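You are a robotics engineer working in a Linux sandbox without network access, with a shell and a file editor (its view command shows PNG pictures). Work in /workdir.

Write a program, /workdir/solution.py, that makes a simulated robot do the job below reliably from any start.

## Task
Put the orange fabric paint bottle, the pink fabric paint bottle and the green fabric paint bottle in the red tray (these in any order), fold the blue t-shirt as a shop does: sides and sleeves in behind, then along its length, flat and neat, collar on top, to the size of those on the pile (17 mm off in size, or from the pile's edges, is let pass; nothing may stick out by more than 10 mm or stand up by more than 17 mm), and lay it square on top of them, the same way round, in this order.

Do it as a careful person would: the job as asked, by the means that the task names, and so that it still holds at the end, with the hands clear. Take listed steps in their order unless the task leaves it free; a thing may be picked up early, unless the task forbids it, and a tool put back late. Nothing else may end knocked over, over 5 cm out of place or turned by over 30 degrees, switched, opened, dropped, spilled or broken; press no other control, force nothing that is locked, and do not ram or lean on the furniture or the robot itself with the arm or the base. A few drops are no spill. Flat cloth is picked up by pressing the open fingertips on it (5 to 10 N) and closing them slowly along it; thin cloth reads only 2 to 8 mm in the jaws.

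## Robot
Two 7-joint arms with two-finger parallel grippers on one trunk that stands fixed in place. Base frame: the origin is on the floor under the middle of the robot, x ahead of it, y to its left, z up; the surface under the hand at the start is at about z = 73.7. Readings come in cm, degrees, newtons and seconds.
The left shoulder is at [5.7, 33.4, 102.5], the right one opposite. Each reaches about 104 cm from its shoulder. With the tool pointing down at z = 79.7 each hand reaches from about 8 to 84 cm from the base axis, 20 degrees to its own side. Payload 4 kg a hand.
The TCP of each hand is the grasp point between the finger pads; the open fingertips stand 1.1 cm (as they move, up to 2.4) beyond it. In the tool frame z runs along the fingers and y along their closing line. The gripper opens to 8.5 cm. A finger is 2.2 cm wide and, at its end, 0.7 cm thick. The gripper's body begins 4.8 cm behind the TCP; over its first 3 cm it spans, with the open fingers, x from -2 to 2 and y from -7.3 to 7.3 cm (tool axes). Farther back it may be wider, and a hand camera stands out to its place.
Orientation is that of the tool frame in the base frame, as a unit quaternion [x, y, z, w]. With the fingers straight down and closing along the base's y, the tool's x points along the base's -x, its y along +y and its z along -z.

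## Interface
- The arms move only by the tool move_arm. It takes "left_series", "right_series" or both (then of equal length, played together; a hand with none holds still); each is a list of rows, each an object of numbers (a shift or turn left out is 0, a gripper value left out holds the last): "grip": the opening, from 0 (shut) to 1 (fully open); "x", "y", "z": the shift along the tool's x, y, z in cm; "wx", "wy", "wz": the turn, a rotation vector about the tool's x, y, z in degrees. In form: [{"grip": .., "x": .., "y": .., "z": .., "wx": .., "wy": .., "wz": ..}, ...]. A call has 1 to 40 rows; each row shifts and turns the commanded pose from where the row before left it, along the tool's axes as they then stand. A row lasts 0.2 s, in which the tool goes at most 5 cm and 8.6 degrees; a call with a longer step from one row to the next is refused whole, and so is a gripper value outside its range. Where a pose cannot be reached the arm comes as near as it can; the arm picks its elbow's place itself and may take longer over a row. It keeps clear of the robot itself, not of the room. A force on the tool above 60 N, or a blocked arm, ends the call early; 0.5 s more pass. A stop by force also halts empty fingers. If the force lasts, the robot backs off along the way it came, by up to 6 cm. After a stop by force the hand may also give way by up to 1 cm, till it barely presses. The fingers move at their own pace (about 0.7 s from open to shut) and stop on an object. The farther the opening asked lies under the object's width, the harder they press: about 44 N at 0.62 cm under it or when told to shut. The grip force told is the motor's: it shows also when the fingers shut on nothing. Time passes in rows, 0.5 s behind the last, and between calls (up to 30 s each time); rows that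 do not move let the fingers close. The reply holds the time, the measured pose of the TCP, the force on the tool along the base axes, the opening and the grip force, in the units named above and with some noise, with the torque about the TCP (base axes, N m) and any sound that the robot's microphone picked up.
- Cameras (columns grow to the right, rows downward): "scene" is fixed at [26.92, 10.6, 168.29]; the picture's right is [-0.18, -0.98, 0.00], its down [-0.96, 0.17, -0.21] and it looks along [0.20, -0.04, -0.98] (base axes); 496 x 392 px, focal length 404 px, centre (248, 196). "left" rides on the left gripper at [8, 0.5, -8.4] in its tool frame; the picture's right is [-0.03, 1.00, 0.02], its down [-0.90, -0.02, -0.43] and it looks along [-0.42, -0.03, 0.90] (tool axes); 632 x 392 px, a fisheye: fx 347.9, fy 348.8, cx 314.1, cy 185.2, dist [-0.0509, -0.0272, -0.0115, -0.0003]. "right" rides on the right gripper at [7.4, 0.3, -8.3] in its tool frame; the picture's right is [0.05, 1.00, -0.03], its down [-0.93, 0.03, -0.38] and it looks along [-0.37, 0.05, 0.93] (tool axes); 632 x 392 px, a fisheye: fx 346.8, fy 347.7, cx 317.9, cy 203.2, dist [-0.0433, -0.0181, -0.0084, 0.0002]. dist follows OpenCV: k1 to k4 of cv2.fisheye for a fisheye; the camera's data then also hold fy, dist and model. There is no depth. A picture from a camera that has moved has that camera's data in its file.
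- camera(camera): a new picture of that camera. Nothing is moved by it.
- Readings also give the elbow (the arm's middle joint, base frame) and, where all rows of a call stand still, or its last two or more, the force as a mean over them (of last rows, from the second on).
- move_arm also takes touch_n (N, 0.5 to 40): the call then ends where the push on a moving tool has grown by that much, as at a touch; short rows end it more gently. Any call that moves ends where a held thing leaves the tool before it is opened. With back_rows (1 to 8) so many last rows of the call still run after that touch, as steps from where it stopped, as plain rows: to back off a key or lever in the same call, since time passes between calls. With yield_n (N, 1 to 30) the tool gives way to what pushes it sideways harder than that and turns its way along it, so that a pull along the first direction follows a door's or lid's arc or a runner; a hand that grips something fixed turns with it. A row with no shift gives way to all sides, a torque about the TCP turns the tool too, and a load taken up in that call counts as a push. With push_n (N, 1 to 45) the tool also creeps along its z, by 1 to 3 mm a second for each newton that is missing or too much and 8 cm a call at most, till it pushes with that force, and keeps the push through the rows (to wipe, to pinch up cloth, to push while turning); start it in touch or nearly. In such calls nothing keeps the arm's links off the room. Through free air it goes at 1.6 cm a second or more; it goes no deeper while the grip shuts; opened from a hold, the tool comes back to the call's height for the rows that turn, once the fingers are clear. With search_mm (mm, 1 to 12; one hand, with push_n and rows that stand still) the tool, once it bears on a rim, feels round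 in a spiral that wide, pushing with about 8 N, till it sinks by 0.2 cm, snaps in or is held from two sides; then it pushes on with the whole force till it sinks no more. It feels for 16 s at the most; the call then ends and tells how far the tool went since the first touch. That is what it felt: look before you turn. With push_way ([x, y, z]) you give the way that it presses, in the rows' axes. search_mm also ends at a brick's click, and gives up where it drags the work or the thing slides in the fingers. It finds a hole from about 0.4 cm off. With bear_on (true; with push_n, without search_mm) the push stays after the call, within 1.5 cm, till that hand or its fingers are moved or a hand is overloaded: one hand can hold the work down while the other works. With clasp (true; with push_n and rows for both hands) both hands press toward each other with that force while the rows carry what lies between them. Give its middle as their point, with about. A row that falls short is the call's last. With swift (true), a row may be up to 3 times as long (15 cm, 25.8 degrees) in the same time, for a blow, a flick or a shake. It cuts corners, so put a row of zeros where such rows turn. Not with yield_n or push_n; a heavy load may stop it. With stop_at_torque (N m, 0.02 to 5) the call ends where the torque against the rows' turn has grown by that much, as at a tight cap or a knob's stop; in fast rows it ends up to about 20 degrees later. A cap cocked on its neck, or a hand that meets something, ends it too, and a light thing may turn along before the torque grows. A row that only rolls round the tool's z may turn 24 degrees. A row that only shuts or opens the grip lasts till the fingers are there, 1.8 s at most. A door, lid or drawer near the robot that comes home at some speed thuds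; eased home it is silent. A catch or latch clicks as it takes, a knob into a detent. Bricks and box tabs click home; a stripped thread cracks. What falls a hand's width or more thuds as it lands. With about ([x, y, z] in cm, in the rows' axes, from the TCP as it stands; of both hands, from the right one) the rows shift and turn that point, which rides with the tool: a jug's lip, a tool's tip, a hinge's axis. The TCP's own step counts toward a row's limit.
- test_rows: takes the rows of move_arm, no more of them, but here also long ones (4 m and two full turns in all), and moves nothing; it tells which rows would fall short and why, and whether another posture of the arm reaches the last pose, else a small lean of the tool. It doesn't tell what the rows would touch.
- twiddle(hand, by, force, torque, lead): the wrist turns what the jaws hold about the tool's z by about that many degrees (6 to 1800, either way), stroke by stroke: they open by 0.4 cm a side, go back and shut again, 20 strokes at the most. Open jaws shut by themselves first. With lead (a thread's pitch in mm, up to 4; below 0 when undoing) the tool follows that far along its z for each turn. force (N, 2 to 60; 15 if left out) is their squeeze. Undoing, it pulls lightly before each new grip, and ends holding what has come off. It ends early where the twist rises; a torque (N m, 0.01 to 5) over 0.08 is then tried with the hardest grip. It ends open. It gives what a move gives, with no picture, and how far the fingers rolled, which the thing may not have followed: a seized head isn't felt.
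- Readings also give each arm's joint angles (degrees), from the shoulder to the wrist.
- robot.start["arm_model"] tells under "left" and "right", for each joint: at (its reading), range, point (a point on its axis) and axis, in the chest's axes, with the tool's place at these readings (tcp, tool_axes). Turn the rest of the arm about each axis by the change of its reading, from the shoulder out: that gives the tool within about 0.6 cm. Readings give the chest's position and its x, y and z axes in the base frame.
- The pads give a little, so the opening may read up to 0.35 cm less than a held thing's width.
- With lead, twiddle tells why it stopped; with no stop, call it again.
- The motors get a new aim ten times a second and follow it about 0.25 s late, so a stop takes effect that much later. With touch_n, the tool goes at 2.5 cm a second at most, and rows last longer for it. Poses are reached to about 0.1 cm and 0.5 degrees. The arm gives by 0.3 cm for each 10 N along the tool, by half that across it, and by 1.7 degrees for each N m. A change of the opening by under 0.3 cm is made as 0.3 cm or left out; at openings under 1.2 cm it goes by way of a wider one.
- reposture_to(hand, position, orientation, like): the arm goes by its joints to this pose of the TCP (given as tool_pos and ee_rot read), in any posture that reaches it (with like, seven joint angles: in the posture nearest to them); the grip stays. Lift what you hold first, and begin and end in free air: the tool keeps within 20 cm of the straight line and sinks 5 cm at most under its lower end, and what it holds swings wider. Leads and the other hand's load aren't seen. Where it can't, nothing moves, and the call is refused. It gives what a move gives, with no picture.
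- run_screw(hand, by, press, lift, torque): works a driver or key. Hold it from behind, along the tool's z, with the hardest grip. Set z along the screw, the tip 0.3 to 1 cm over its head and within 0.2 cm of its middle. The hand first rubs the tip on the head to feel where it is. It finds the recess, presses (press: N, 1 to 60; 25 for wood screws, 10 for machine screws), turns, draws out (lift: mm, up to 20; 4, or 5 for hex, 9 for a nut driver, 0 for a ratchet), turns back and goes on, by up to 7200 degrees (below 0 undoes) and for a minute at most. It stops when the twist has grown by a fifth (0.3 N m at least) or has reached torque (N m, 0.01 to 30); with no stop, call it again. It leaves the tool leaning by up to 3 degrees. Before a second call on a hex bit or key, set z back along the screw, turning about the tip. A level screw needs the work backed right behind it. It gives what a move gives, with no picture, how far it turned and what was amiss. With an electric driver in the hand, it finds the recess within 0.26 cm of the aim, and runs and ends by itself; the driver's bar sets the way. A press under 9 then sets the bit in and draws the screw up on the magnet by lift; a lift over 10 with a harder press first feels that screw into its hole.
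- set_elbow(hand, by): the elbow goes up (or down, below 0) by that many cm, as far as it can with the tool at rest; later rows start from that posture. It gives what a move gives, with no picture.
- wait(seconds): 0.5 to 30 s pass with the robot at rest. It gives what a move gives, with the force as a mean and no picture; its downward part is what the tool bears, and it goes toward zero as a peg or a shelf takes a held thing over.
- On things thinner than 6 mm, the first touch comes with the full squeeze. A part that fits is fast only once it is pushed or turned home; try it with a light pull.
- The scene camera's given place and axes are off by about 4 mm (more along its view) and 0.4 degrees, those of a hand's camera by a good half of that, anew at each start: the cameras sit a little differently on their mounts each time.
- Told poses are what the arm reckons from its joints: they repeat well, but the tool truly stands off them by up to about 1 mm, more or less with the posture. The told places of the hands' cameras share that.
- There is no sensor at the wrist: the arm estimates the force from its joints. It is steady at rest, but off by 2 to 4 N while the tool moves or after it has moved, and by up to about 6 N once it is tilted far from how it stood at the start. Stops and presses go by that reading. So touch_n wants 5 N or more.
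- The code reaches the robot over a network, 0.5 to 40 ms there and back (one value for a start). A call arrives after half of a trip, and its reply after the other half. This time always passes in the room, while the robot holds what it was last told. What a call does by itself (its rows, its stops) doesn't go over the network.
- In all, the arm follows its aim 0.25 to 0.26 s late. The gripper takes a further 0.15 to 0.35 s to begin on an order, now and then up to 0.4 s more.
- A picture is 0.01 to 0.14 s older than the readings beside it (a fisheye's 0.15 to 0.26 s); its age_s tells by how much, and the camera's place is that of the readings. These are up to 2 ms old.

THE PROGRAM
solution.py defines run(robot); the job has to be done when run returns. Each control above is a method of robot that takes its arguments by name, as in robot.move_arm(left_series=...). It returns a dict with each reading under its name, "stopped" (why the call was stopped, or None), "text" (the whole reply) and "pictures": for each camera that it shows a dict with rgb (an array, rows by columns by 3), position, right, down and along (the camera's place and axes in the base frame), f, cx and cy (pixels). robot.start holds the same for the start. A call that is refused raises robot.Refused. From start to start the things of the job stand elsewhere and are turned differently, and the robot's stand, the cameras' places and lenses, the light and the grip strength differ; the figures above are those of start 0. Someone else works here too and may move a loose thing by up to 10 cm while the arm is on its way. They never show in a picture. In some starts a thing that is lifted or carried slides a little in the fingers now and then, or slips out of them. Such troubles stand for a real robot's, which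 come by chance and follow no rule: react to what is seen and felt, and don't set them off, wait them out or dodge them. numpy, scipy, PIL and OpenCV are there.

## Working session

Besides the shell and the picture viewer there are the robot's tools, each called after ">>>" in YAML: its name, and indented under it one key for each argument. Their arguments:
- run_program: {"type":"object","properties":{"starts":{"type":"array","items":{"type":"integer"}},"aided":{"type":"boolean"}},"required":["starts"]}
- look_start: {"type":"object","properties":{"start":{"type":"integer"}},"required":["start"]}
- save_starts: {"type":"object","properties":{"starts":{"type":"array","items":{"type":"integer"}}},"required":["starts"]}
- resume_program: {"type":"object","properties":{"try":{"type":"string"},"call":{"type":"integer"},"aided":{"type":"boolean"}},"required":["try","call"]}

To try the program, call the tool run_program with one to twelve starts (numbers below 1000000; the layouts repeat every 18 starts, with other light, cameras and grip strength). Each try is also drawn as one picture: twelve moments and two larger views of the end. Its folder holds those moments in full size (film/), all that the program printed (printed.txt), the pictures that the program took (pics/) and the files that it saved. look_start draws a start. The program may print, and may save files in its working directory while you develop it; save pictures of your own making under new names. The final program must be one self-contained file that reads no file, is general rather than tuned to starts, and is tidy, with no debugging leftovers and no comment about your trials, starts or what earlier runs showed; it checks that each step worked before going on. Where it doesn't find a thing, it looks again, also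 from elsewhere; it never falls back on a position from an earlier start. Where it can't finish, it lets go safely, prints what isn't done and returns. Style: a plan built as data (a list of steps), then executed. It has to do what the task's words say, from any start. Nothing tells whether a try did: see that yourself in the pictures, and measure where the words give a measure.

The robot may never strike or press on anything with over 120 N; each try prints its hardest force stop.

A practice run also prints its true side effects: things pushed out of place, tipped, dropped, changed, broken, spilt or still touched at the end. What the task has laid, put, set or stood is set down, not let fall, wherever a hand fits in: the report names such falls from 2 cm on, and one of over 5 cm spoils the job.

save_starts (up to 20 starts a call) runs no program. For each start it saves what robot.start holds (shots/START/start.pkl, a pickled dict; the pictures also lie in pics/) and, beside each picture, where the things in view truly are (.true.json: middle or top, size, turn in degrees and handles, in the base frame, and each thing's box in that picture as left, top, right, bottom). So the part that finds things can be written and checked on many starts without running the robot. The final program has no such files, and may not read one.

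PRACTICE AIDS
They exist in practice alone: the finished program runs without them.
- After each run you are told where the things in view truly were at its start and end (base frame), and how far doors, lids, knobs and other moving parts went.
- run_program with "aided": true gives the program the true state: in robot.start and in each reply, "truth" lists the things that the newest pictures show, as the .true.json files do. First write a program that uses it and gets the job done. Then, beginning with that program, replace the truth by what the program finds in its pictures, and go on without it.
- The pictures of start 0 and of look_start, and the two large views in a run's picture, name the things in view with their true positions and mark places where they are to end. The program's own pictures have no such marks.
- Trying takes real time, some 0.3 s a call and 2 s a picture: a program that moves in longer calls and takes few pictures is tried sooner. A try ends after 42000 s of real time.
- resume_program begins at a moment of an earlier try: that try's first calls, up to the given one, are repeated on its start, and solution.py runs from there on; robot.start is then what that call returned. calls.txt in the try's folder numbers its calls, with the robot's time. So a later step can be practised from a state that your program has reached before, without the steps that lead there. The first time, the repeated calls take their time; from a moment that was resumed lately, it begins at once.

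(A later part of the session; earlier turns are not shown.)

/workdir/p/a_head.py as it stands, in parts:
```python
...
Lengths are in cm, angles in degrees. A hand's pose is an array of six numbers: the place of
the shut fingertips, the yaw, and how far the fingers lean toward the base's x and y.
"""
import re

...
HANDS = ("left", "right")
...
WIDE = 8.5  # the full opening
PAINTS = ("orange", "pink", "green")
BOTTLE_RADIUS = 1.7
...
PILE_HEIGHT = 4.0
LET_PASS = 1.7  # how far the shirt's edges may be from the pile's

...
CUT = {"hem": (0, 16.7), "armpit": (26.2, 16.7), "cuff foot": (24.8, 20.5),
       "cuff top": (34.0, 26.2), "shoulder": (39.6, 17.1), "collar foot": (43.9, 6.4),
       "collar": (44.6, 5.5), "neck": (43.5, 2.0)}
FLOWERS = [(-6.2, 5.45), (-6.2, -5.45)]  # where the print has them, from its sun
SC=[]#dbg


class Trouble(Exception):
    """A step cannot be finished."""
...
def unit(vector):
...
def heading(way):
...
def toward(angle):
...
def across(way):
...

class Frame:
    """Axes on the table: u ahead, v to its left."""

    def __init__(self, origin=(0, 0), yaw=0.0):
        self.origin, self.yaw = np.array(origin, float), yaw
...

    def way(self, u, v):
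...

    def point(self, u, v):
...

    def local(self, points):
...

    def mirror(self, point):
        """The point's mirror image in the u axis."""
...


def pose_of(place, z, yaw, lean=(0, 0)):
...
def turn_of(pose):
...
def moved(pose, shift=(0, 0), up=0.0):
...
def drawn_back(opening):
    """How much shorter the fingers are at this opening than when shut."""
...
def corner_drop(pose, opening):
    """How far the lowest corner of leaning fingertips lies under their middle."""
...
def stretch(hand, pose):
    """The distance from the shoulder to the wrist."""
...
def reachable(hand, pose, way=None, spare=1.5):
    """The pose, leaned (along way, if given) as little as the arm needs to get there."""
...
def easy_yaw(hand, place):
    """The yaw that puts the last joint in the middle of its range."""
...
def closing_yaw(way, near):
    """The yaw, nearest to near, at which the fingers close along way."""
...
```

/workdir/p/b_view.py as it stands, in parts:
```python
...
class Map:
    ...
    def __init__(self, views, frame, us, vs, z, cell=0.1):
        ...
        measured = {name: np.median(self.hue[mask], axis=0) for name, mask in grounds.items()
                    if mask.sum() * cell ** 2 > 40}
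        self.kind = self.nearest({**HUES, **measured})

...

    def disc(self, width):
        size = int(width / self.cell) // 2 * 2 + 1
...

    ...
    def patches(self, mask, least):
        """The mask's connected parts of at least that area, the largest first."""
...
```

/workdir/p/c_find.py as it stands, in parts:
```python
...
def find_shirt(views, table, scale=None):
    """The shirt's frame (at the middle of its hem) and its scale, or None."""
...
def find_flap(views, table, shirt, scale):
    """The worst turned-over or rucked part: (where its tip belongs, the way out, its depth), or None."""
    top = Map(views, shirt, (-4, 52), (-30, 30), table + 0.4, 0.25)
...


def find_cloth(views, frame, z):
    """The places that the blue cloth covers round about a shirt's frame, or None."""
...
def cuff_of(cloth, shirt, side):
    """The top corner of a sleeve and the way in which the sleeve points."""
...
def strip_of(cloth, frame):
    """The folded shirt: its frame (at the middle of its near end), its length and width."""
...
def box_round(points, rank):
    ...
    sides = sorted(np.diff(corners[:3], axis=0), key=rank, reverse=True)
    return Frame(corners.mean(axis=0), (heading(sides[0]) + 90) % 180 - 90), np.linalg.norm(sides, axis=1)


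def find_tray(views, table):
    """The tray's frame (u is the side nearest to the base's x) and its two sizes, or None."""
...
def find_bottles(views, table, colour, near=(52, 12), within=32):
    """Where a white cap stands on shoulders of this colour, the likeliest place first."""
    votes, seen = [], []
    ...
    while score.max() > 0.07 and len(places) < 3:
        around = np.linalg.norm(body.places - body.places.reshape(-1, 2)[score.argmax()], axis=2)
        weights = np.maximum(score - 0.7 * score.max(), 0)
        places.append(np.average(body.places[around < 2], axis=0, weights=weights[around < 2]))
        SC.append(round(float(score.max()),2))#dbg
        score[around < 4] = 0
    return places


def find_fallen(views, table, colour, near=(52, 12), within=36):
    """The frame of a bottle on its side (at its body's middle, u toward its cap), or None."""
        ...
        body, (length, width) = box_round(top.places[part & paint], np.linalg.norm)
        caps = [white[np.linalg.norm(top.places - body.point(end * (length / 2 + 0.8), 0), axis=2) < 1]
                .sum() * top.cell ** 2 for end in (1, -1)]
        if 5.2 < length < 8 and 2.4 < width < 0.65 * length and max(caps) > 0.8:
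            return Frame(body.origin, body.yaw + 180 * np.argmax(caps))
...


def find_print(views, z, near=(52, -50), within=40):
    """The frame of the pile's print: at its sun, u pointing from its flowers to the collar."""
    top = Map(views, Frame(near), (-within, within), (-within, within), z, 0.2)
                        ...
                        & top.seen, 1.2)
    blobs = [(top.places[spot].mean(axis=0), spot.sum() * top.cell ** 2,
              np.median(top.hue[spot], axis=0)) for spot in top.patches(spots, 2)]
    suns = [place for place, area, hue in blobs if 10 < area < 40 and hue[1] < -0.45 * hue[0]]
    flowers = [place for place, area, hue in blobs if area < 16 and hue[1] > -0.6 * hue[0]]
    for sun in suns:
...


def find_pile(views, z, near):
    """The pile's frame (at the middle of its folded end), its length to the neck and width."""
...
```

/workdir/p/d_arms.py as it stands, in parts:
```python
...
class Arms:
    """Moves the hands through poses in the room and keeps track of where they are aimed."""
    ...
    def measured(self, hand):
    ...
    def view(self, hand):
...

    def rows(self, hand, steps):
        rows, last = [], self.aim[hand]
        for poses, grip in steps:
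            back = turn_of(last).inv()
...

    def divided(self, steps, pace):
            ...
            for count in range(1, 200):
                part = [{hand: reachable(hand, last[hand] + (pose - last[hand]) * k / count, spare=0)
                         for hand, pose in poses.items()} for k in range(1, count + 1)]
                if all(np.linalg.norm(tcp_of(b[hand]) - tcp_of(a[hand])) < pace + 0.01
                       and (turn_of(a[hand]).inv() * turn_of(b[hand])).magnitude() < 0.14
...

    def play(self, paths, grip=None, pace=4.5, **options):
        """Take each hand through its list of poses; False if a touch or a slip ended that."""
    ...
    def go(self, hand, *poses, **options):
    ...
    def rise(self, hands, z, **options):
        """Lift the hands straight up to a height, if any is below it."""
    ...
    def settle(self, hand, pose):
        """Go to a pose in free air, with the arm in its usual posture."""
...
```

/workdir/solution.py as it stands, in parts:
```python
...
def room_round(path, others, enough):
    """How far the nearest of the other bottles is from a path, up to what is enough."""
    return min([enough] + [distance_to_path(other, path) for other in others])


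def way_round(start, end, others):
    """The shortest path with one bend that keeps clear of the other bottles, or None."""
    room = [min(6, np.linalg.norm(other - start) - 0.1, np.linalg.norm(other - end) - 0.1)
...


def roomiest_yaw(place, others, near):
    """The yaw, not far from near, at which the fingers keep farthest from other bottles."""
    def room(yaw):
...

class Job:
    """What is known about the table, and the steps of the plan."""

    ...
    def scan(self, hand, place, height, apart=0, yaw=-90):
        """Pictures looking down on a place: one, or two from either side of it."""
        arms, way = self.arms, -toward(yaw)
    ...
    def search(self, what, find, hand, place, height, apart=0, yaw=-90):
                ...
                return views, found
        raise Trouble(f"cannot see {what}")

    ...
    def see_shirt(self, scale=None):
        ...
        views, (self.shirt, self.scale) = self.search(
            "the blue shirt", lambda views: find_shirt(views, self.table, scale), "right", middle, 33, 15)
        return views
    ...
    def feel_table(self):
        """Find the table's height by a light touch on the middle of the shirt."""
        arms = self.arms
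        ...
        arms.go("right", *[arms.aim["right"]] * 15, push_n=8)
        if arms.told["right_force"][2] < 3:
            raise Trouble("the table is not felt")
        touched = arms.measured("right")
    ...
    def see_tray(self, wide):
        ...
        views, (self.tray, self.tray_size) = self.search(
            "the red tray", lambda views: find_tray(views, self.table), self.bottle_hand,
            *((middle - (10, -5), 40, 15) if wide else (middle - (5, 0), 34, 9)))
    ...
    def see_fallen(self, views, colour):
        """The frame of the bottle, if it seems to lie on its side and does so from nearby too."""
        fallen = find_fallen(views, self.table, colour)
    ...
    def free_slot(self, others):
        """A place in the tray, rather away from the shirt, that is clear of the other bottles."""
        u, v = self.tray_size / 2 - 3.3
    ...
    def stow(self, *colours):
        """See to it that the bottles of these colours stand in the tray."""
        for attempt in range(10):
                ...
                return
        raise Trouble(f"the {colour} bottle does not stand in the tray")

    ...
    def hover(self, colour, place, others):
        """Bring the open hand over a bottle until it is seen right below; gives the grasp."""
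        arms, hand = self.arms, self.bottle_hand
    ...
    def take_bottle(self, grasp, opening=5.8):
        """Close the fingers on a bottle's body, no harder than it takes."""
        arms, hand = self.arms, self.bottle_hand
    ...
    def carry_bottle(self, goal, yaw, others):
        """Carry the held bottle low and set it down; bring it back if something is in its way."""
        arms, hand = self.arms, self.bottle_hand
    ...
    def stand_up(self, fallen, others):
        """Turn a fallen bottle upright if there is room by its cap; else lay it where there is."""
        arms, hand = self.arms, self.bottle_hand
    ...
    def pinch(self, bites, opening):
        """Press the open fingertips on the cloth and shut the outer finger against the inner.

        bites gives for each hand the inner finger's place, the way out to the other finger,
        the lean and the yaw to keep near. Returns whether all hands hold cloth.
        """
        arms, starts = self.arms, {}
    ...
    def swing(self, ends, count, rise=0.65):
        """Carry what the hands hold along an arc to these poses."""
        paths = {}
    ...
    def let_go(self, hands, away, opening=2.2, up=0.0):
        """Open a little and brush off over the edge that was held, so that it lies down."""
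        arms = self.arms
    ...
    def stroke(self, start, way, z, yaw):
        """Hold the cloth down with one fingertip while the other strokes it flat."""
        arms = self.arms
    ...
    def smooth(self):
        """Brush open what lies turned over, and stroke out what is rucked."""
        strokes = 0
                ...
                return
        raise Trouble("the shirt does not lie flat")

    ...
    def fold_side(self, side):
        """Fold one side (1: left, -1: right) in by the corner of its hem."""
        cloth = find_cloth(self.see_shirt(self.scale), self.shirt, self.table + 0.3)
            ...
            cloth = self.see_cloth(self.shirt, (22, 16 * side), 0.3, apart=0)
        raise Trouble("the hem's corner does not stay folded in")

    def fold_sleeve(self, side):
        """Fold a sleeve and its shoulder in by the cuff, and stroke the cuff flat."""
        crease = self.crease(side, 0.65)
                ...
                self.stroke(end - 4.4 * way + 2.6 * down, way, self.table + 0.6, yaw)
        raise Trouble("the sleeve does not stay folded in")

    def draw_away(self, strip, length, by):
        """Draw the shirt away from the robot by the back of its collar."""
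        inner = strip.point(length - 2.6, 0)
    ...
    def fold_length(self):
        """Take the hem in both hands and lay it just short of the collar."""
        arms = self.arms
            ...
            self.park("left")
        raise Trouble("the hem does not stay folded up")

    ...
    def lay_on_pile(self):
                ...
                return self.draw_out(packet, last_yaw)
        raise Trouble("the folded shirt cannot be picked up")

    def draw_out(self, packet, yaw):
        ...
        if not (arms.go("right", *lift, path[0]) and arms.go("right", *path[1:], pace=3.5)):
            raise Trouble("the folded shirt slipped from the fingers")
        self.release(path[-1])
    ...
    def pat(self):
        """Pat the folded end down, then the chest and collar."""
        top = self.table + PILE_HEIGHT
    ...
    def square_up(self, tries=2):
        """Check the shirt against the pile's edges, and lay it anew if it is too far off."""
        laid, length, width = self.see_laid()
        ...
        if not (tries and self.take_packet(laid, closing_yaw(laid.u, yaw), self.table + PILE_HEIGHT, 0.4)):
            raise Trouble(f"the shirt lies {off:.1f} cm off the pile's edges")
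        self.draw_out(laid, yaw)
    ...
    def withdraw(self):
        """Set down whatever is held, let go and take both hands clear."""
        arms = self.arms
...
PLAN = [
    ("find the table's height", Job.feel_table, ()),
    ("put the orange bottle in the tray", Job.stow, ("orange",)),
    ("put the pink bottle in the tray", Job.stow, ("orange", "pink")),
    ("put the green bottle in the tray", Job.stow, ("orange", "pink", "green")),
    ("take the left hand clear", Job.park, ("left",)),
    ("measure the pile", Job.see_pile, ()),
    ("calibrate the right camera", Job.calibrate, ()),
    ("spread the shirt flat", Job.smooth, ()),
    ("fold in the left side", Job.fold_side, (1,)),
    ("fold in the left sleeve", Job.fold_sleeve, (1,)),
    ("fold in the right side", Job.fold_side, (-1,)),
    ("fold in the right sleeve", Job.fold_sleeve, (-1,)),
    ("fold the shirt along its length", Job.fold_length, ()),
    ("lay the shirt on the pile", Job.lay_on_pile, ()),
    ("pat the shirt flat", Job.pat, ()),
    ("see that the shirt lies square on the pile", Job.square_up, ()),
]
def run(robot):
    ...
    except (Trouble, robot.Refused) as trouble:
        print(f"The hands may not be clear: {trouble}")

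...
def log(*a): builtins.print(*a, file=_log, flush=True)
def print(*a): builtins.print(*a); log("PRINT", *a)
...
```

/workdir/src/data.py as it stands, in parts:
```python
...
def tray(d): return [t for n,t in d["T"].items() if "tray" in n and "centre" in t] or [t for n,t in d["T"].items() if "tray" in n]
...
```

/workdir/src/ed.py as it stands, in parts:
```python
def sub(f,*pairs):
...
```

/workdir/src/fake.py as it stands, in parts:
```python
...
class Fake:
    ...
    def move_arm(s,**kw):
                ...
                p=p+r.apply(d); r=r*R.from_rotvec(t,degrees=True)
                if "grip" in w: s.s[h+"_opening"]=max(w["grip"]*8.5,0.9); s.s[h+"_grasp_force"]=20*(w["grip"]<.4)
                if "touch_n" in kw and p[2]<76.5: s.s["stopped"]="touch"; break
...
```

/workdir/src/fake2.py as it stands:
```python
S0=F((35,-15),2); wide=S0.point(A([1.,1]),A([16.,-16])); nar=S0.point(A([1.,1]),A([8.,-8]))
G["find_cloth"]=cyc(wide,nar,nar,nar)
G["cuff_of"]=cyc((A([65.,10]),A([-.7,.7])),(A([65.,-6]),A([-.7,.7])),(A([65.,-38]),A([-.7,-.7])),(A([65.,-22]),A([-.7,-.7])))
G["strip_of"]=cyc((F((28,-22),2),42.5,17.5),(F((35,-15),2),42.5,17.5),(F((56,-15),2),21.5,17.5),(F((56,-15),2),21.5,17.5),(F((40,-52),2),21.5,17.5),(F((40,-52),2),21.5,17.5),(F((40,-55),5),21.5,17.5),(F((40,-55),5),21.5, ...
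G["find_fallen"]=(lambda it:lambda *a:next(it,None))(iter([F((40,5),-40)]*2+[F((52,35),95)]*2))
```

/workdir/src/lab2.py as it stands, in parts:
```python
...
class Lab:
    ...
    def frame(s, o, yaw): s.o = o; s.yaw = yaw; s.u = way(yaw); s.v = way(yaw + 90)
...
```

```bash
cd /workdir && cp -r p p_022 && cd src && cat > e3.py <<'EOF'
from ed import *
sub("a_head.py",'''the shut fingertips, the yaw, and how far the fingers lean toward the base's x and y.
''','''the shut fingertips, the yaw, and how far the fingers lean toward the base's x and y.
The steps of the job are listed in PLAN, at the end of the file.
''')
sub("c_find.py",'''"""The worst turned-over or rucked part: (where its tip belongs, the way out, its depth), or None."""''','''"""The worst turned-over part (where its tip belongs, the way out, its depth), or None."""''',
'''    return Frame(corners.mean(axis=0), (heading(sides[0]) + 90) % 180 - 90), np.linalg.norm(sides, axis=1)
''','''    yaw = (heading(sides[0]) + 90) % 180 - 90
    return Frame(corners.mean(axis=0), yaw), np.linalg.norm(sides, axis=1)
''',
'''        caps = [white[np.linalg.norm(top.places - body.point(end * (length / 2 + 0.8), 0), axis=2) < 1]
                .sum() * top.cell ** 2 for end in (1, -1)]
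''','''        ends = [body.point(end * (length / 2 + 0.8), 0) for end in (1, -1)]
        caps = [top.area(white & top.within(1, end)) for end in ends]
''',
'''        around = np.linalg.norm(body.places - body.places.reshape(-1, 2)[score.argmax()], axis=2)
        weights = np.maximum(score - 0.7 * score.max(), 0)
        places.append(np.average(body.places[around < 2], axis=0, weights=weights[around < 2]))
''','''        peak = body.places.reshape(-1, 2)[score.argmax()]
        core = body.within(2, peak)
        weights = np.maximum(score[core] - 0.7 * score.max(), 0)
        places.append(np.average(body.places[core], axis=0, weights=weights))
''',"score[around < 4] = 0","score[body.within(4, peak)] = 0",
'''    blobs = [(top.places[spot].mean(axis=0), spot.sum() * top.cell ** 2,
              np.median(top.hue[spot], axis=0)) for spot in top.patches(spots, 2)]
''','''    blobs = [(top.places[spot].mean(axis=0), top.area(spot), np.median(top.hue[spot], axis=0))
             for spot in top.patches(spots, 2)]
''',"if area < 16 and hue[1] > -0.6 * hue[0]]","if area < 13 and hue[1] > -0.9 * hue[0]]")
sub("b_view.py","if mask.sum() * cell ** 2 > 40}","if self.area(mask) > 40}",
'''    def disc(self, width):''','''    def area(self, mask):
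        return mask.sum() * self.cell ** 2

    def within(self, radius, place):
        return np.linalg.norm(self.places - place, axis=2) < radius

    def disc(self, width):''')
sub("d_arms.py",'''                part = [{hand: reachable(hand, last[hand] + (pose - last[hand]) * k / count, spare=0)
                         for hand, pose in poses.items()} for k in range(1, count + 1)]
''','''                part = [{hand: reachable(hand, last[hand] + (pose - last[hand]) * share, spare=0)
                         for hand, pose in poses.items()} for share in shares(count)]
''','''    def rows(self, hand, steps):
''','''    def rows(self, hand, steps):
        """The steps of one hand as rows for move_arm."""
''')
sub("a_head.py",'''class Frame:''','''def shares(count):
    """So many equal steps from 0 to 1, without the 0."""
    return np.arange(1, count + 1) / count


class Frame:''')
EOF
python3 e3.py; cat > ../p/e_job.py <<'EOF'
# ---------------------------------------------------------------- keeping clear of bottles

def distance_to_path(point, path):
    return min(np.linalg.norm(a + np.clip((point - a) @ unit(b - a), 0, np.linalg.norm(b - a))
                              * unit(b - a) - point) for a, b in zip(path, path[1:]))


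def room_round(path, others, enough):
    """How far the nearest of the other bottles is from a path, up to what is enough."""
    return min([enough] + [distance_to_path(other, path) for other in others])


def way_round(start, end, others):
    """The shortest path with one bend that keeps clear of the other bottles, or None."""
    gaps = [min(6, np.linalg.norm(other - start) - 0.1, np.linalg.norm(other - end) - 0.1)
            for other in others]
    paths = [[start, (start + end) / 2 + (x, y), end]
             for x in range(-16, 17, 2) for y in range(-16, 17, 2)]
    for path in sorted(paths, key=lambda path: np.linalg.norm(np.diff(path, axis=0), axis=1).sum()):
        if all(distance_to_path(other, path) > gap for other, gap in zip(others, gaps)):
            return path
    return None


def roomiest_yaw(place, others, near):
    """The yaw, not far from near, at which the fingers keep farthest from other bottles."""
    def room(yaw):
        jaws = [place + 4 * toward(yaw + 90), place - 4 * toward(yaw + 90)]
        return room_round(jaws, others, 6)
    return max(near + np.arange(-90, 91, 5), key=lambda yaw: room(yaw) - abs(yaw - near) / 150)


# ---------------------------------------------------------------- the job

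class Job:
    """What is known about the table, and the steps of the plan."""

    def __init__(self, robot):
        self.arms = Arms(robot)
        self.table = 74.0  # a rough height, until it has been felt
        self.shirt = self.scale = self.tray = self.tray_size = None
        self.pile = self.pile_length = self.pile_width = None
        self.bottle_hand = "left"

    # ---- looking

    def scan(self, hand, place, height, apart=0, yaw=-90):
        """Pictures looking down on a place: one, or two from either side of it."""
        arms, way = self.arms, -toward(yaw)
        poses = [pose_of(place + (side - 1) * way, self.table + height, yaw, 15 * way)
                 for side in sorted({-apart, apart})]
        arms.rise([hand], self.table + 15)
        arms.settle(hand, poses[0])
        views = []
        for pose in poses:
            arms.go(hand, *[reachable(hand, pose)] * 2, grip=WIDE)
            views.append(arms.view(hand))
        return views

    def search(self, what, find, hand, place, height, apart=0, yaw=-90):
        """Look at a place, and if need be round about it; gives the pictures and the find."""
        for shift, up in (((0, 0), 0), ((5, -4), 6), ((0, 15), 6), ((0, -15), 6), ((-10, 4), 6)):
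            views = self.scan(hand, np.add(place, shift), height + up, apart, yaw)
            found = find(views)
            if found is not None:
                return views, found
        raise Trouble(f"cannot see {what}")

    def park(self, hand):
        self.arms.rise([hand], self.table + 15)
        self.arms.settle(hand, pose_of((42, 45 if hand == "left" else -45), self.table + 27, -90))

    def see_shirt(self, scale=None):
        """Find the shirt by as much of its outline as lies flat; gives the pictures."""
        middle = (52, -18) if self.shirt is None else self.shirt.point(20, 0)
        views, (self.shirt, self.scale) = self.search(
            "the blue shirt", lambda views: find_shirt(views, self.table, scale),
            "right", middle, 33, 15)
        return views

    def see_cloth(self, frame, middle, level, height=30, apart=8):
        """The places that the shirt covers, which lies at about that level over the table."""
        z = self.table + level
        return self.search("the blue shirt", lambda views: find_cloth(views, frame, z),
                           "right", frame.point(*middle), height, apart)[1]

    def see_pile(self):
        z = self.table + PILE_HEIGHT
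        if self.pile is None:
            middle = self.search("the pile", lambda views: find_print(views, z),
                                 "right", (50, -60), 36, 10)[1].origin
        else:
            middle = self.pile.point(self.pile_length / 2, 0)
        self.pile, self.pile_length, self.pile_width = self.search(
            "the pile", lambda views: find_pile(views, z, middle), "right", middle, 28, 4)[1]

    def see_laid(self):
        """The frame of the shirt on the pile, and how far its corners are from the pile's."""
        cloth = self.see_cloth(self.pile, (self.pile_length / 2, 0), PILE_HEIGHT + 1.5, 28, 7)
        laid, length, width = strip_of(cloth, self.pile)
        ends, sides = np.array([0, 0, 1, 1]), np.array([0.5, -0.5, 0.5, -0.5])
        corners = self.pile.local(laid.point(length * ends, width * sides))
        wanted = [np.where(ends, self.pile_length, -FOLD_BULGE), self.pile_width * sides]
        log("laid", (corners.T - wanted).round(1).tolist(), round(laid.yaw - self.pile.yaw))#dbg
        return laid, np.abs(corners.T - wanted).max()

    def feel_table(self):
        """Find the table's height by a light touch on the middle of the shirt."""
        arms = self.arms
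        self.park("left")
        self.see_shirt()
        above = reachable("right", pose_of(self.shirt.point(28, 0), self.table + 3.5, -90))
        arms.go("right", moved(above, up=8), above, grip=0)
        arms.go("right", moved(above, up=-7), pace=0.4, touch_n=8)
        arms.go("right", *[arms.aim["right"]] * 15, push_n=8)
        if arms.told["right_force"][2] < 3:
            raise Trouble("the table is not felt")
        touched = arms.measured("right")
        self.table = touched[2] - corner_drop(touched, 0) - 0.15
        self.park("right")

    def calibrate(self):
        """Correct the right camera's place by seeing the pile's print from opposite sides."""
        middle, z = self.pile.point(self.pile_length / 2, 0), self.table + PILE_HEIGHT
        suns, axes = [], []
        for yaw in (-90, -270):
            suns.append(self.search("the pile", lambda views: find_print(views, z, middle, 24),
                                    "right", middle, 28, yaw=yaw)[1].origin)
            axes.append(turn_of(self.arms.aim["right"]).as_matrix()[:2, :2])
        offset = np.linalg.solve(axes[0] - axes[1], suns[1] - suns[0])
        log("OFFSET", offset.round(2))#dbg
        if np.linalg.norm(offset) < 1.2:
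            self.arms.camera_offset["right"][:2] += offset

    # ---- the bottles

    def see_tray(self, wide):
        """Find the tray; gives pictures of it and of its near or wide surroundings."""
        if self.tray is None and self.arms.view("left").washed_out:
            self.bottle_hand = "right"
        middle = self.shirt.point(17, 28) if self.tray is None else self.tray.origin
        views, (self.tray, self.tray_size) = self.search(
            "the red tray", lambda views: find_tray(views, self.table), self.bottle_hand,
            *((middle - (10, -5), 40, 15) if wide else (middle - (5, 0), 34, 9)))
        return views

    def see_fallen(self, views, colour):
        """The frame of the bottle, if it seems to lie on its side and does so from nearby too."""
        fallen = find_fallen(views, self.table, colour)
        if fallen is None:
            return None
        views = self.scan(self.bottle_hand, fallen.origin, 20, 3)
        return find_fallen(views, self.table, colour, fallen.origin, 12)

    def in_tray(self, place):
        return np.all(abs(self.tray.local(place)) < self.tray_size / 2 - 1)

    def free_slot(self, others):
        """A place in the tray, rather away from the shirt, that is clear of the other bottles."""
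        u, v = self.tray_size / 2 - 3.3
        slots = self.tray.point([u, -u, -0.2 * u, -u, u], [v, v, -v, -v, -v])
        return max(slots, key=lambda slot: room_round([slot, slot], others, 5))

    def stow(self, *colours):
        """See to it that the bottles of these colours stand in the tray."""
        wide = False
        for _ in range(10):
            views = self.see_tray(wide)
            found = {colour: find_bottles(views, self.table, colour) for colour in PAINTS}
            for colour in colours:
                others = [places[0] for name, places in found.items() if places and name != colour]
                fallen = self.see_fallen(views, colour)
                if fallen:
                    self.stand_up(fallen, others)
                    break
                if not (found[colour] and self.in_tray(found[colour][0])):
                    wide = not self.fetch(colour, found[colour], others) and not wide
                    break
            else:
                return
        raise Trouble(f"the {colour} bottle does not stand in the tray")

    def fetch(self, colour, places, others):
        """Move the bottle into the tray; False if it stands at none of these places."""
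        for place in places:
            grasp = self.hover(colour, place, others)
            if grasp is not None:
                if self.take_bottle(grasp):
                    slot = self.free_slot(others)
                    near = (grasp[3] + easy_yaw(self.bottle_hand, slot)) / 2
                    self.carry_bottle(slot, roomiest_yaw(slot, others, near), others)
                self.leave_bottle()
                return True
        return False

    def hover(self, colour, place, others):
        """Bring the open hand over a bottle until it is seen right below; gives the grasp."""
        arms, hand = self.arms, self.bottle_hand
        for _ in range(4):
            yaw = roomiest_yaw(place, others, easy_yaw(hand, place) + 60)
            above = reachable(hand, pose_of(place, self.table + 13, yaw))
            arms.go(hand, above, above, above, grip=WIDE)
            seen = find_bottles([arms.view(hand)], self.table, colour, place, 14)
            if not seen:
                return None
            if np.linalg.norm(seen[0] - place) < 2:
                return reachable(hand, pose_of(seen[0], self.table + 3.7, yaw))
            place = seen[0]
        return None

    def take_bottle(self, grasp, opening=5.8):
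        """Close the fingers on a bottle's body, no harder than it takes."""
        arms, hand = self.arms, self.bottle_hand
        above = moved(grasp, up=self.table + 12 - grasp[2])
        arms.go(hand, above, moved(above, up=-0.5), grip=opening)
        if not arms.go(hand, grasp, touch_n=10) and arms.aim[hand][2] > grasp[2] + 1:
            return False
        for gap in np.arange(4.3, 2.3, -0.32):
            arms.go(hand, arms.aim[hand], grip=gap)
            if arms.told[hand + "_grasp_force"] > 15:
                arms.holding = True
                break
        return arms.holding

    def carry_bottle(self, goal, yaw, others):
        """Carry the held bottle low and set it down; bring it back if something is in its way."""
        arms, hand = self.arms, self.bottle_hand
        grasp = arms.aim[hand]
        path = way_round(grasp[:2], goal, others)
        lift = 3.6 if path else 12
        path = path or [grasp[:2], goal]
        poses = [pose_of(place, grasp[2] + lift, turn, Frame(yaw=turn - grasp[3]).way(*grasp[4:]))
                 for place, turn in zip(path, [grasp[3]] * (len(path) - 1) + [yaw])]
        for way in (poses, poses[::-1]):
            floors = 0.4 * (int(self.in_tray(way[-1])) - int(self.in_tray(grasp)))
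            if not arms.go(hand, *way, pace=2):
                return
            arms.go(hand, moved(way[-1], up=floors - lift - 0.25), pace=0.3, touch_n=10)
            if arms.aim[hand][2] < grasp[2] + 1.4 or arms.told[hand + "_grasp_force"] < 5:
                return

    def leave_bottle(self):
        arms, hand = self.arms, self.bottle_hand
        arms.holding = False
        arms.go(hand, arms.aim[hand], grip=5.2)
        arms.rise([hand], self.table + 15, pace=3)

    def stand_up(self, fallen, others):
        """Turn a fallen bottle upright if there is room by its cap; else lay it where there is."""
        arms, hand = self.arms, self.bottle_hand

        def room(place):
            return room_round([place - (0, 3), place + (0, 25)], others, 11)

        def grip(height, yaw, slant):
            pose = pose_of(fallen.origin, self.table + height, yaw, -slant * fallen.u)
            pose[:3] += turn_of(pose).apply([0, 0, 0.9])
            return pose

        turn = (270 - fallen.yaw) % 360 - 180
        beside = self.tray.local(fallen.origin)[1] > self.tray_size[1] / 2 + 4
        if abs(turn) < 25 and beside and room(fallen.origin) > 9:
            if self.take_bottle(grip(BOTTLE_RADIUS, -270 - turn, 55)) and arms.go(
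                    hand, grip(5, -270 - turn, 55), grip(5, -90 - turn, 35), pace=2):
                arms.go(hand, grip(2.4, -90 - turn, 35), pace=0.2, touch_n=8)
        else:
            spot = max((self.tray.point(u, self.tray_size[1] / 2 + v) for v in (10, 15, 20)
                        for u in (0, 6, -6, 12)), key=room)
            yaw = closing_yaw(fallen.v, easy_yaw(hand, fallen.origin) - turn / 2)
            height = BOTTLE_RADIUS + 0.3 * self.in_tray(fallen.origin)
            if self.take_bottle(reachable(hand, grip(height, yaw, 0)), 4.8):
                self.carry_bottle(spot, yaw + turn, others)
        self.leave_bottle()

    # ---- handling cloth

    def pinch(self, bites, opening):
        """Press the open fingertips on the cloth and shut the outer finger against the inner.

        bites gives for each hand the inner finger's place, the way out to the other finger,
        the lean and the yaw to keep near. Returns whether all hands hold cloth.
        """
        arms, approach, closing = self.arms, {}, {}
        shut = shares(int(np.ceil(opening / 0.5)))
        for hand, (inner, out, lean, near) in bites.items():
            pose = pose_of(inner + out * opening / 2, self.table, closing_yaw(out, near), lean)
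            pose = reachable(hand, pose, across(out), 0.5)
            pose = moved(pose, up=corner_drop(pose, opening) + 0.15)
            approach[hand] = [reachable(hand, moved(pose, up=14), spare=0.5),
                              *(moved(pose, up=up) for up in (7, 3, 1.2, 0.3, 0))]
            closing[hand] = [moved(pose, -out * (opening / 2 - 0.15) * share)
                             for share in (0.2 * shut[0], *shut, 1 + 0.01 * shut[0])]
        arms.play(approach, opening)
        arms.play(closing, [*opening * (1 - shut), 0, 0], push_n=7)
        arms.holding = all(arms.opening(hand) > 0.06 for hand in bites)
        if not arms.holding:
            self.let_go(list(bites), np.zeros(2), opening)
        return arms.holding

    def swing(self, ends, count, rise=0.65):
        """Carry what the hands hold along an arc to these poses."""
        paths = {}
        for hand, end in ends.items():
            start, paths[hand] = self.arms.aim[hand], []
            height = rise * np.linalg.norm((end - start)[:2]) / 2
            for share in shares(count):
                eased = 0.25 * (1 - np.cos(np.pi * share)) + 0.5 * share
                pose = start + (end - start) * np.repeat([eased, share], 3)
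                pose = moved(pose, up=height * np.sin(np.pi * share))
                paths[hand].append(reachable(hand, pose, spare=0.5))
        self.arms.play(paths)

    def let_go(self, hands, away, opening=2.2, up=0.0):
        """Open a little and brush off over the edge that was held, so that it lies down."""
        arms = self.arms
        arms.holding = False
        arms.play({hand: [moved(arms.aim[hand], away * share, up * share + lift) for share, lift in
                          ((0, 0), (0.3, 0), (0.65, 0), (1, 0), (1, 4.4), (1, 8.8))]
                   for hand in hands}, opening)

    def stroke(self, start, way, z, yaw):
        """Hold the cloth down with one fingertip while the other strokes it flat."""
        arms = self.arms
        pose = pose_of(start, z, closing_yaw(way, yaw), 1.5 * way)
        pose = reachable("right", pose, across(way))

        def spread(opening, up=0.0):
            return moved(pose, way * opening / 2, drawn_back(opening) + up)

        openings = [1.3, 1.3, 2.4, 3.5, 4.6, 5.7, 6.7, 7.6, WIDE, WIDE]
        lagging = [opening + 0.01 * k for k, opening in enumerate([1.35] + openings[:-1])]
        arms.go("right", *(spread(1.3, up) for up in (7, 3, 1, 0)), grip=1.3)
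        arms.go("right", *map(spread, lagging), grip=openings, push_n=5)
        arms.rise(["right"], self.table + 15)

    def brush(self, tip, out, depth):
        """Sweep a turned-over flap back to where its tip belongs."""
        start, end = tip - (2 * depth + 2) * out, tip + 1.5 * out
        yaw = closing_yaw(across(out), easy_yaw("right", start))
        low = self.table + 0.75 + drawn_back(2.5)
        poses = [reachable("right", pose_of(place, z, yaw), out) for place, z in
                 ((start, low + 13), (start, low), (end, low), (end, low + 13))]
        poses = [moved(pose, up=corner_drop(pose, 2.5)) for pose in poses]
        self.arms.go("right", poses[0], moved(poses[1], up=2), grip=2.5)
        self.arms.go("right", *poses[1:], pace=2)

    # ---- folding

    def smooth(self):
        """Brush open what lies turned over, and stroke out what is rucked."""
        strokes = 0
        for _ in range(9):
            flap = find_flap(self.see_shirt(), self.table, self.shirt, self.scale)
            if flap is None:
                return
            tip, out, depth = flap
            if depth > 4:
                self.brush(tip, out, depth)
            elif strokes < 3:
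                strokes += 1
                spine = self.shirt.point(np.clip(self.shirt.local(tip)[0], 12, 34), 0)
                out = unit(out + 2 * unit(tip - spine))
                self.stroke(tip - 8 * out, out, self.table + 0.2, easy_yaw("right", tip))
            else:
                return
        raise Trouble("the shirt does not lie flat")

    def crease(self, side, slack):
        """The line along which a side is folded in; it leaves the hem narrower than the chest."""
        half = self.pile_width / 2 + slack
        return Frame(self.shirt.point(0, side * (half - 0.75)), self.shirt.yaw + side * 1.9)

    def fold_side(self, side):
        """Fold one side (1: left, -1: right) in by the corner of its hem."""
        for _ in range(3):
            self.see_shirt(self.scale)
            out = side * self.shirt.v
            inner = self.shirt.point(2, side * (self.scale * CUT["hem"][1] - 2.9))
            if not self.pinch({"right": (inner, out, -5 * out, easy_yaw("right", inner))}, 3.3):
                continue
            held = self.arms.aim["right"]
            end = pose_of(self.crease(side, 0.8).mirror(held), self.table + 1.5, held[3], 20 * out)
            self.swing({"right": reachable("right", end)}, 8)
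            self.let_go(["right"], -3 * out)
            u, v = self.shirt.local(self.see_cloth(self.shirt, (22, 16 * side), 0.3, apart=0)).T
            if not np.any((u < 6) & (side * v > self.pile_width / 2 + 2.5)):
                return
        raise Trouble("the hem's corner does not stay folded in")

    def fold_sleeve(self, side):
        """Fold a sleeve and its shoulder in by the cuff, and stroke the cuff flat."""
        crease = self.crease(side, 0.65)
        flat_top = self.shirt.point(*np.multiply(CUT["cuff top"], (self.scale, side * self.scale)))
        flat_out = unit(self.shirt.way(*np.subtract(CUT["cuff top"], CUT["shoulder"]) * (1, side)))
        top = crease.mirror(flat_top)
        way = crease.mirror(flat_top + flat_out) - top
        down = -side * across(way)
        end = top + 2.3 * down - 4.9 * way
        for _ in range(4):
            cloth = self.see_cloth(self.shirt, (22, 16 * side), 0.3, apart=0)
            corner, out = cuff_of(cloth, self.shirt, side)
            if side * self.shirt.local(corner)[1] < self.pile_width / 2 + 6:
                return
            inner = corner + 2.0 * side * across(out) - 4.75 * out
            near = easy_yaw("right", inner) + 25 * side
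            if self.pinch({"right": (inner, out, (0, 0), near)}, 3.3):
                yaw = closing_yaw(way, self.arms.aim["right"][3] - 80 * side)
                z = self.table + (1.5 if side > 0 else 1.9)
                self.swing({"right": reachable("right", pose_of(end, z, yaw, -10 * way))}, 13)
                self.let_go(["right"], 4 * way)
                self.stroke(end - 4.4 * way + 2.6 * down, way, self.table + 0.6, yaw)
        raise Trouble("the sleeve does not stay folded in")

    def fold_length(self):
        """Fold the shirt in half, after drawing it off if it lies too near for the arm."""
        for _ in range(5):
            strip, length, _ = strip_of(self.see_cloth(self.shirt, (22, 0), 0.8), self.shirt)
            if length < self.pile_length + 5:
                return
            nearest = pose_of(strip.point(1.2, -5.2), self.table, 0, strip.way(7, -10))
            cramped = next(by for by in range(60)
                           if stretch("right", moved(nearest, by * strip.u)) > 26.5)
            if cramped:
                self.draw_away(strip, length, cramped + 1.5)
            else:
                self.turn_up_hem(strip, length)
        raise Trouble("the hem does not stay folded up")

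    def draw_away(self, strip, length, by):
        """Draw the shirt away from the robot by the back of its collar."""
        inner = strip.point(length - 2.6, 0)
        if self.pinch({"right": (inner, strip.u, -3 * strip.u, easy_yaw("right", inner))}, 3.3):
            held = self.arms.aim["right"]
            self.arms.go("right", moved(held, strip.u, 0.8), moved(held, by * strip.u, 0.8), pace=2)
            self.let_go(["right"], 3.5 * strip.u)
            self.shirt = Frame(strip.point(by, 0), strip.yaw)

    def turn_up_hem(self, strip, length):
        """Take the hem in both hands and lay it just short of the collar."""
        arms, sides = self.arms, {"left": 1, "right": -1}
        yaws = {"left": strip.yaw - 90, "right": strip.yaw - 270}
        arms.play({hand: [pose_of(strip.point(6, 20 * side), self.table + 20, yaws[hand])]
                   for hand, side in sides.items()})
        bite = pose_of(strip.point(1.2, -5.2), self.table, 0, strip.way(7, 6))
        leans = {"right": reachable("right", bite, strip.v, 0.5)[4:]}
        leans["left"] = strip.way(7, min(-6, leans["right"] @ strip.v - 5))
        if self.pinch({hand: (strip.point(3.3, 5.2 * side), -strip.u, leans[hand], yaws[hand])
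                       for hand, side in sides.items()}, 4.2):
            ends = {}
            for hand, side in sides.items():
                end = pose_of(strip.point(length - 4.2, 5.2 * side), self.table + 2.1, yaws[hand],
                              strip.way(0, -10 * side))
                end = reachable(hand, end)
                ends[hand] = moved(end, up=corner_drop(end, 2.4))
            self.swing(ends, 16, 0.6)
            self.let_go(HANDS, 4.5 * strip.u, 2.4, -0.4)
        arms.play({hand: [moved(arms.aim[hand], strip.way(-3, 8 * side), 8)]
                   for hand, side in sides.items()}, WIDE)
        self.park("left")

    # ---- stacking

    def laying_yaw(self):
        return closing_yaw(self.pile.u, easy_yaw("right", self.pile.origin))

    def lay_on_pile(self):
        """Take the shirt from the table and turn it round, so that its front comes on top."""
        self.see_pile()
        for _ in range(3):
            packet, _, _ = strip_of(self.see_cloth(self.shirt, (30, 0), 1.2, 24), self.shirt)
            easy = easy_yaw("right", packet.origin)
            yaw = easy + (self.laying_yaw() + packet.yaw - self.pile.yaw - easy) % 360 - 180
            if self.take_packet(packet, yaw, self.table, 0.85):
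                self.draw_out(packet, 3.3)
                return
        raise Trouble("the folded shirt cannot be picked up")

    def take_packet(self, packet, yaw, floor, drop):
        """Pinch the folded end: one fingertip stays on top, the other slides up, lower by drop."""
        arms, opening = self.arms, 8.0

        def closing(gap):
            tilt = min(7, np.degrees(np.arcsin(min(1, drop / gap))))
            z = floor + 0.8 + (0.5 - gap / 2) * np.sin(np.radians(tilt))
            return pose_of(packet.point(opening - 1.2 - gap / 2, 0), z, yaw, tilt * packet.u)

        approach = [moved(closing(opening), up=up) for up in (14, 5, 2, 0.5, -drawn_back(opening))]
        gaps = np.maximum(opening - 0.5 * np.arange(18), 0)
        slide = [moved(closing(max(0.9, gap)), 0.005 * (k + 1) * packet.u,
                       -0.2 * drawn_back(opening) - 0.8 * drawn_back(gap))
                 for k, gap in enumerate(gaps)]
        arms.go("right", *approach, grip=opening)
        arms.go("right", *slide, grip=list(np.maximum(gaps - 0.5, 0)), push_n=7)
        arms.holding = arms.opening("right") > 0.5
        if not arms.holding:
            self.let_go(["right"], np.zeros(2), opening)
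        return arms.holding

    def draw_out(self, packet, beyond):
        """Lift the held shirt till it hangs beyond the pile's collar, and draw it over the pile."""
        arms, pile, top, yaw = self.arms, self.pile, self.table + PILE_HEIGHT, self.laying_yaw()
        held, hang = arms.aim["right"], self.pile_length - 5.1
        lift = [pose_of(held[:2] + 10 * (1 - np.cos(turn)) * packet.u, held[2] + 17 * np.sin(turn),
                        held[3], held[4:] * np.cos(turn) ** 2)
                for turn in np.radians([8, 20, 35, 50, 70, 90])]
        lift.append(pose_of(lift[-1], top + hang + 6, held[3]))
        foot = self.pile_length + beyond
        path = [pose_of(pile.point(foot + 2.4, 0), top + hang + 6, yaw),
                pose_of(pile.point(foot + 1.9, 0), top + hang - 0.9, yaw)]
        for share in shares(12):
            u = foot - (hang + 3) * (np.sin(share * np.pi / 2) + share) / 2
            z = top + 1.5 + (hang - 2.4) * (np.cos(share * np.pi / 2) + 1 - share) / 2
            path.append(pose_of(pile.point(u, 0), z, yaw, 15 * share * pile.u))
        path = [reachable("right", pose, spare=0.5) for pose in path]
        if not (arms.go("right", *lift, path[0]) and arms.go("right", *path[1:], pace=3.5)):
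            raise Trouble("the folded shirt slipped from the fingers")
        self.unroll(path[-1])

    def unroll(self, end):
        """Open toward the folded end and brush off over it."""
        arms, away = self.arms, -self.pile.u
        arms.holding = False
        openings = [2.0, 3.3, 4.6, 5.9, 7.2, WIDE, WIDE, WIDE]
        lagging = [1.1, 1.2] + openings[:-2]
        arms.go("right", *(moved(end, away * (gap - 1) / 2, 0.5) for gap in lagging), grip=openings)
        arms.go("right", *(moved(end, away * (3.75 + back), up) for back, up in
                           ((0.5, 1.2), (3, 1.0), (6, 0.3), (8, 0.3), (8, 4), (8, 9))), pace=2)

    def pat(self):
        """Pat the folded end down, then the chest and collar."""
        top = self.table + PILE_HEIGHT
        laid, _ = self.see_laid()
        yaw = closing_yaw(laid.v, easy_yaw("right", laid.origin))
        dip = ((1, 7), (0.75, 3.5), (0.3, 1.5), (0, 0.8), (0, 0.8), (0, 3), (0, 7))
        for u, v, slide, opening in PATS:
            poses = [pose_of(laid.point(u + slide * ahead, v), top + up - drawn_back(opening), yaw)
                     for ahead, up in dip]
            self.arms.go("right", *poses, grip=opening)

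    def square_up(self):
        """Check the shirt against the pile's edges, and lay it anew if it is too far off."""
        laid, off = self.see_laid()
        for limit in (0.7 * LET_PASS, LET_PASS):
            if off < limit:
                return
            self.see_pile_under(laid)#dbg
            yaw = closing_yaw(laid.u, self.laying_yaw())
            if self.take_packet(laid, yaw, self.table + PILE_HEIGHT, 0.4):
                self.draw_out(laid, 2.9)
            self.pat()
            laid, off = self.see_laid()
        if off > LET_PASS:
            raise Trouble(f"the shirt lies {off:.1f} cm off the pile's edges")

    def withdraw(self):
        """Set down whatever is held, let go and take both hands clear."""
        arms = self.arms
        for hand in HANDS:
            if arms.holding and arms.opening(hand) < 5:
                low = moved(arms.aim[hand], up=self.table + 2 - arms.aim[hand][2])
                arms.go(hand, low, touch_n=8)
                arms.go(hand, arms.aim[hand], grip=5.5)
        arms.holding = False
        for hand in HANDS:
            arms.rise([hand], self.table + 20)


PLAN = [
    ("find the table's height", Job.feel_table, ()),
    ("put the orange bottle in the tray", Job.stow, ("orange",)),
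    ("put the pink bottle in the tray", Job.stow, ("orange", "pink")),
    ("put the green bottle in the tray", Job.stow, ("orange", "pink", "green")),
    ("take the left hand clear", Job.park, ("left",)),
    ("measure the pile", Job.see_pile, ()),
    ("calibrate the right camera", Job.calibrate, ()),
    ("spread the shirt flat", Job.smooth, ()),
    ("fold in the left side", Job.fold_side, (1,)),
    ("fold in the left sleeve", Job.fold_sleeve, (1,)),
    ("fold in the right side", Job.fold_side, (-1,)),
    ("fold in the right sleeve", Job.fold_sleeve, (-1,)),
    ("fold the shirt along its length", Job.fold_length, ()),
    ("lay the shirt on the pile", Job.lay_on_pile, ()),
    ("pat the shirt flat", Job.pat, ()),
    ("see that the shirt lies square on the pile", Job.square_up, ()),
]


def run(robot):
    job = Job(robot)
    for number, (_, step, arguments) in enumerate(PLAN):
        try:
            step(job, *arguments)
        except Exception as trouble:  # whatever stops a step, the hands still have to let go
            log(traceback.format_exc())#dbg
            left = "; ".join(name for name, _, _ in PLAN[number:])
            print(f"Stopped: {trouble}. Not done: {left}")
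            break
    try:
        job.withdraw()
    except (Trouble, robot.Refused) as trouble:
        print(f"The hands may not be clear: {trouble}")
EOF
cat > e4.py <<'EOF'
from ed import *
sub("e_job.py","            self.see_pile_under(laid)#dbg\n","")
sub("a_head.py","LET_PASS = 1.7","FOLD_BULGE = 0.6  # how far a shirt's rounded fold reaches beyond the edge of its top\nLET_PASS = 1.7",
"SC=[]#dbg\n",'''
# Pats on the laid shirt, as (up from its fold, to its left, slide toward the fold, opening).
PATS = [(1.3, 2.6, 1.7, WIDE), (1.3, -2.6, 1.7, WIDE), (12, 0, 0, 1.5), (16, 0, 0, 1.5),
        (19.5, 0, 0, 1.5), (17, 0, 0, WIDE), (12, 0, 0, WIDE)]
SC=[]#dbg
''')
EOF
python3 e4.py; sed -i 's/G\["find_cloth"\]=cyc(wide,nar,nar,nar)/G["find_cloth"]=cyc(nar)/' fake2.py; cd ..; python3 src/mk.py - && python3 src/fake.py; grep -c . /tmp/f/log.txt; grep -E "^laid|Trace|Error" /tmp/f/log.txt; python3 src/mk.py final && python3 src/fake.py; awk 'length>100{print FILENAME": "FNR": "length}' solution.py; wc -l solution.py; python3 -m pyflakes solution.py 2>&1 | head
```

```text
ok 335.3
302
laid [[1.3, 0.4, 1.6, 0.7], [2.8, 3.2, 1.7, 2.0]] -3
laid [[1.3, 0.4, 1.6, 0.7], [2.8, 3.2, 1.7, 2.0]] -3
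laid [[0.6, 0.6, 0.9, 0.9], [-0.2, 0.2, -0.2, 0.2]] 0
laid [[0.6, 0.6, 0.9, 0.9], [-0.2, 0.2, -0.2, 0.2]] 0
ok 
1155 solution.py
python3.13: No module named pyflakes
```

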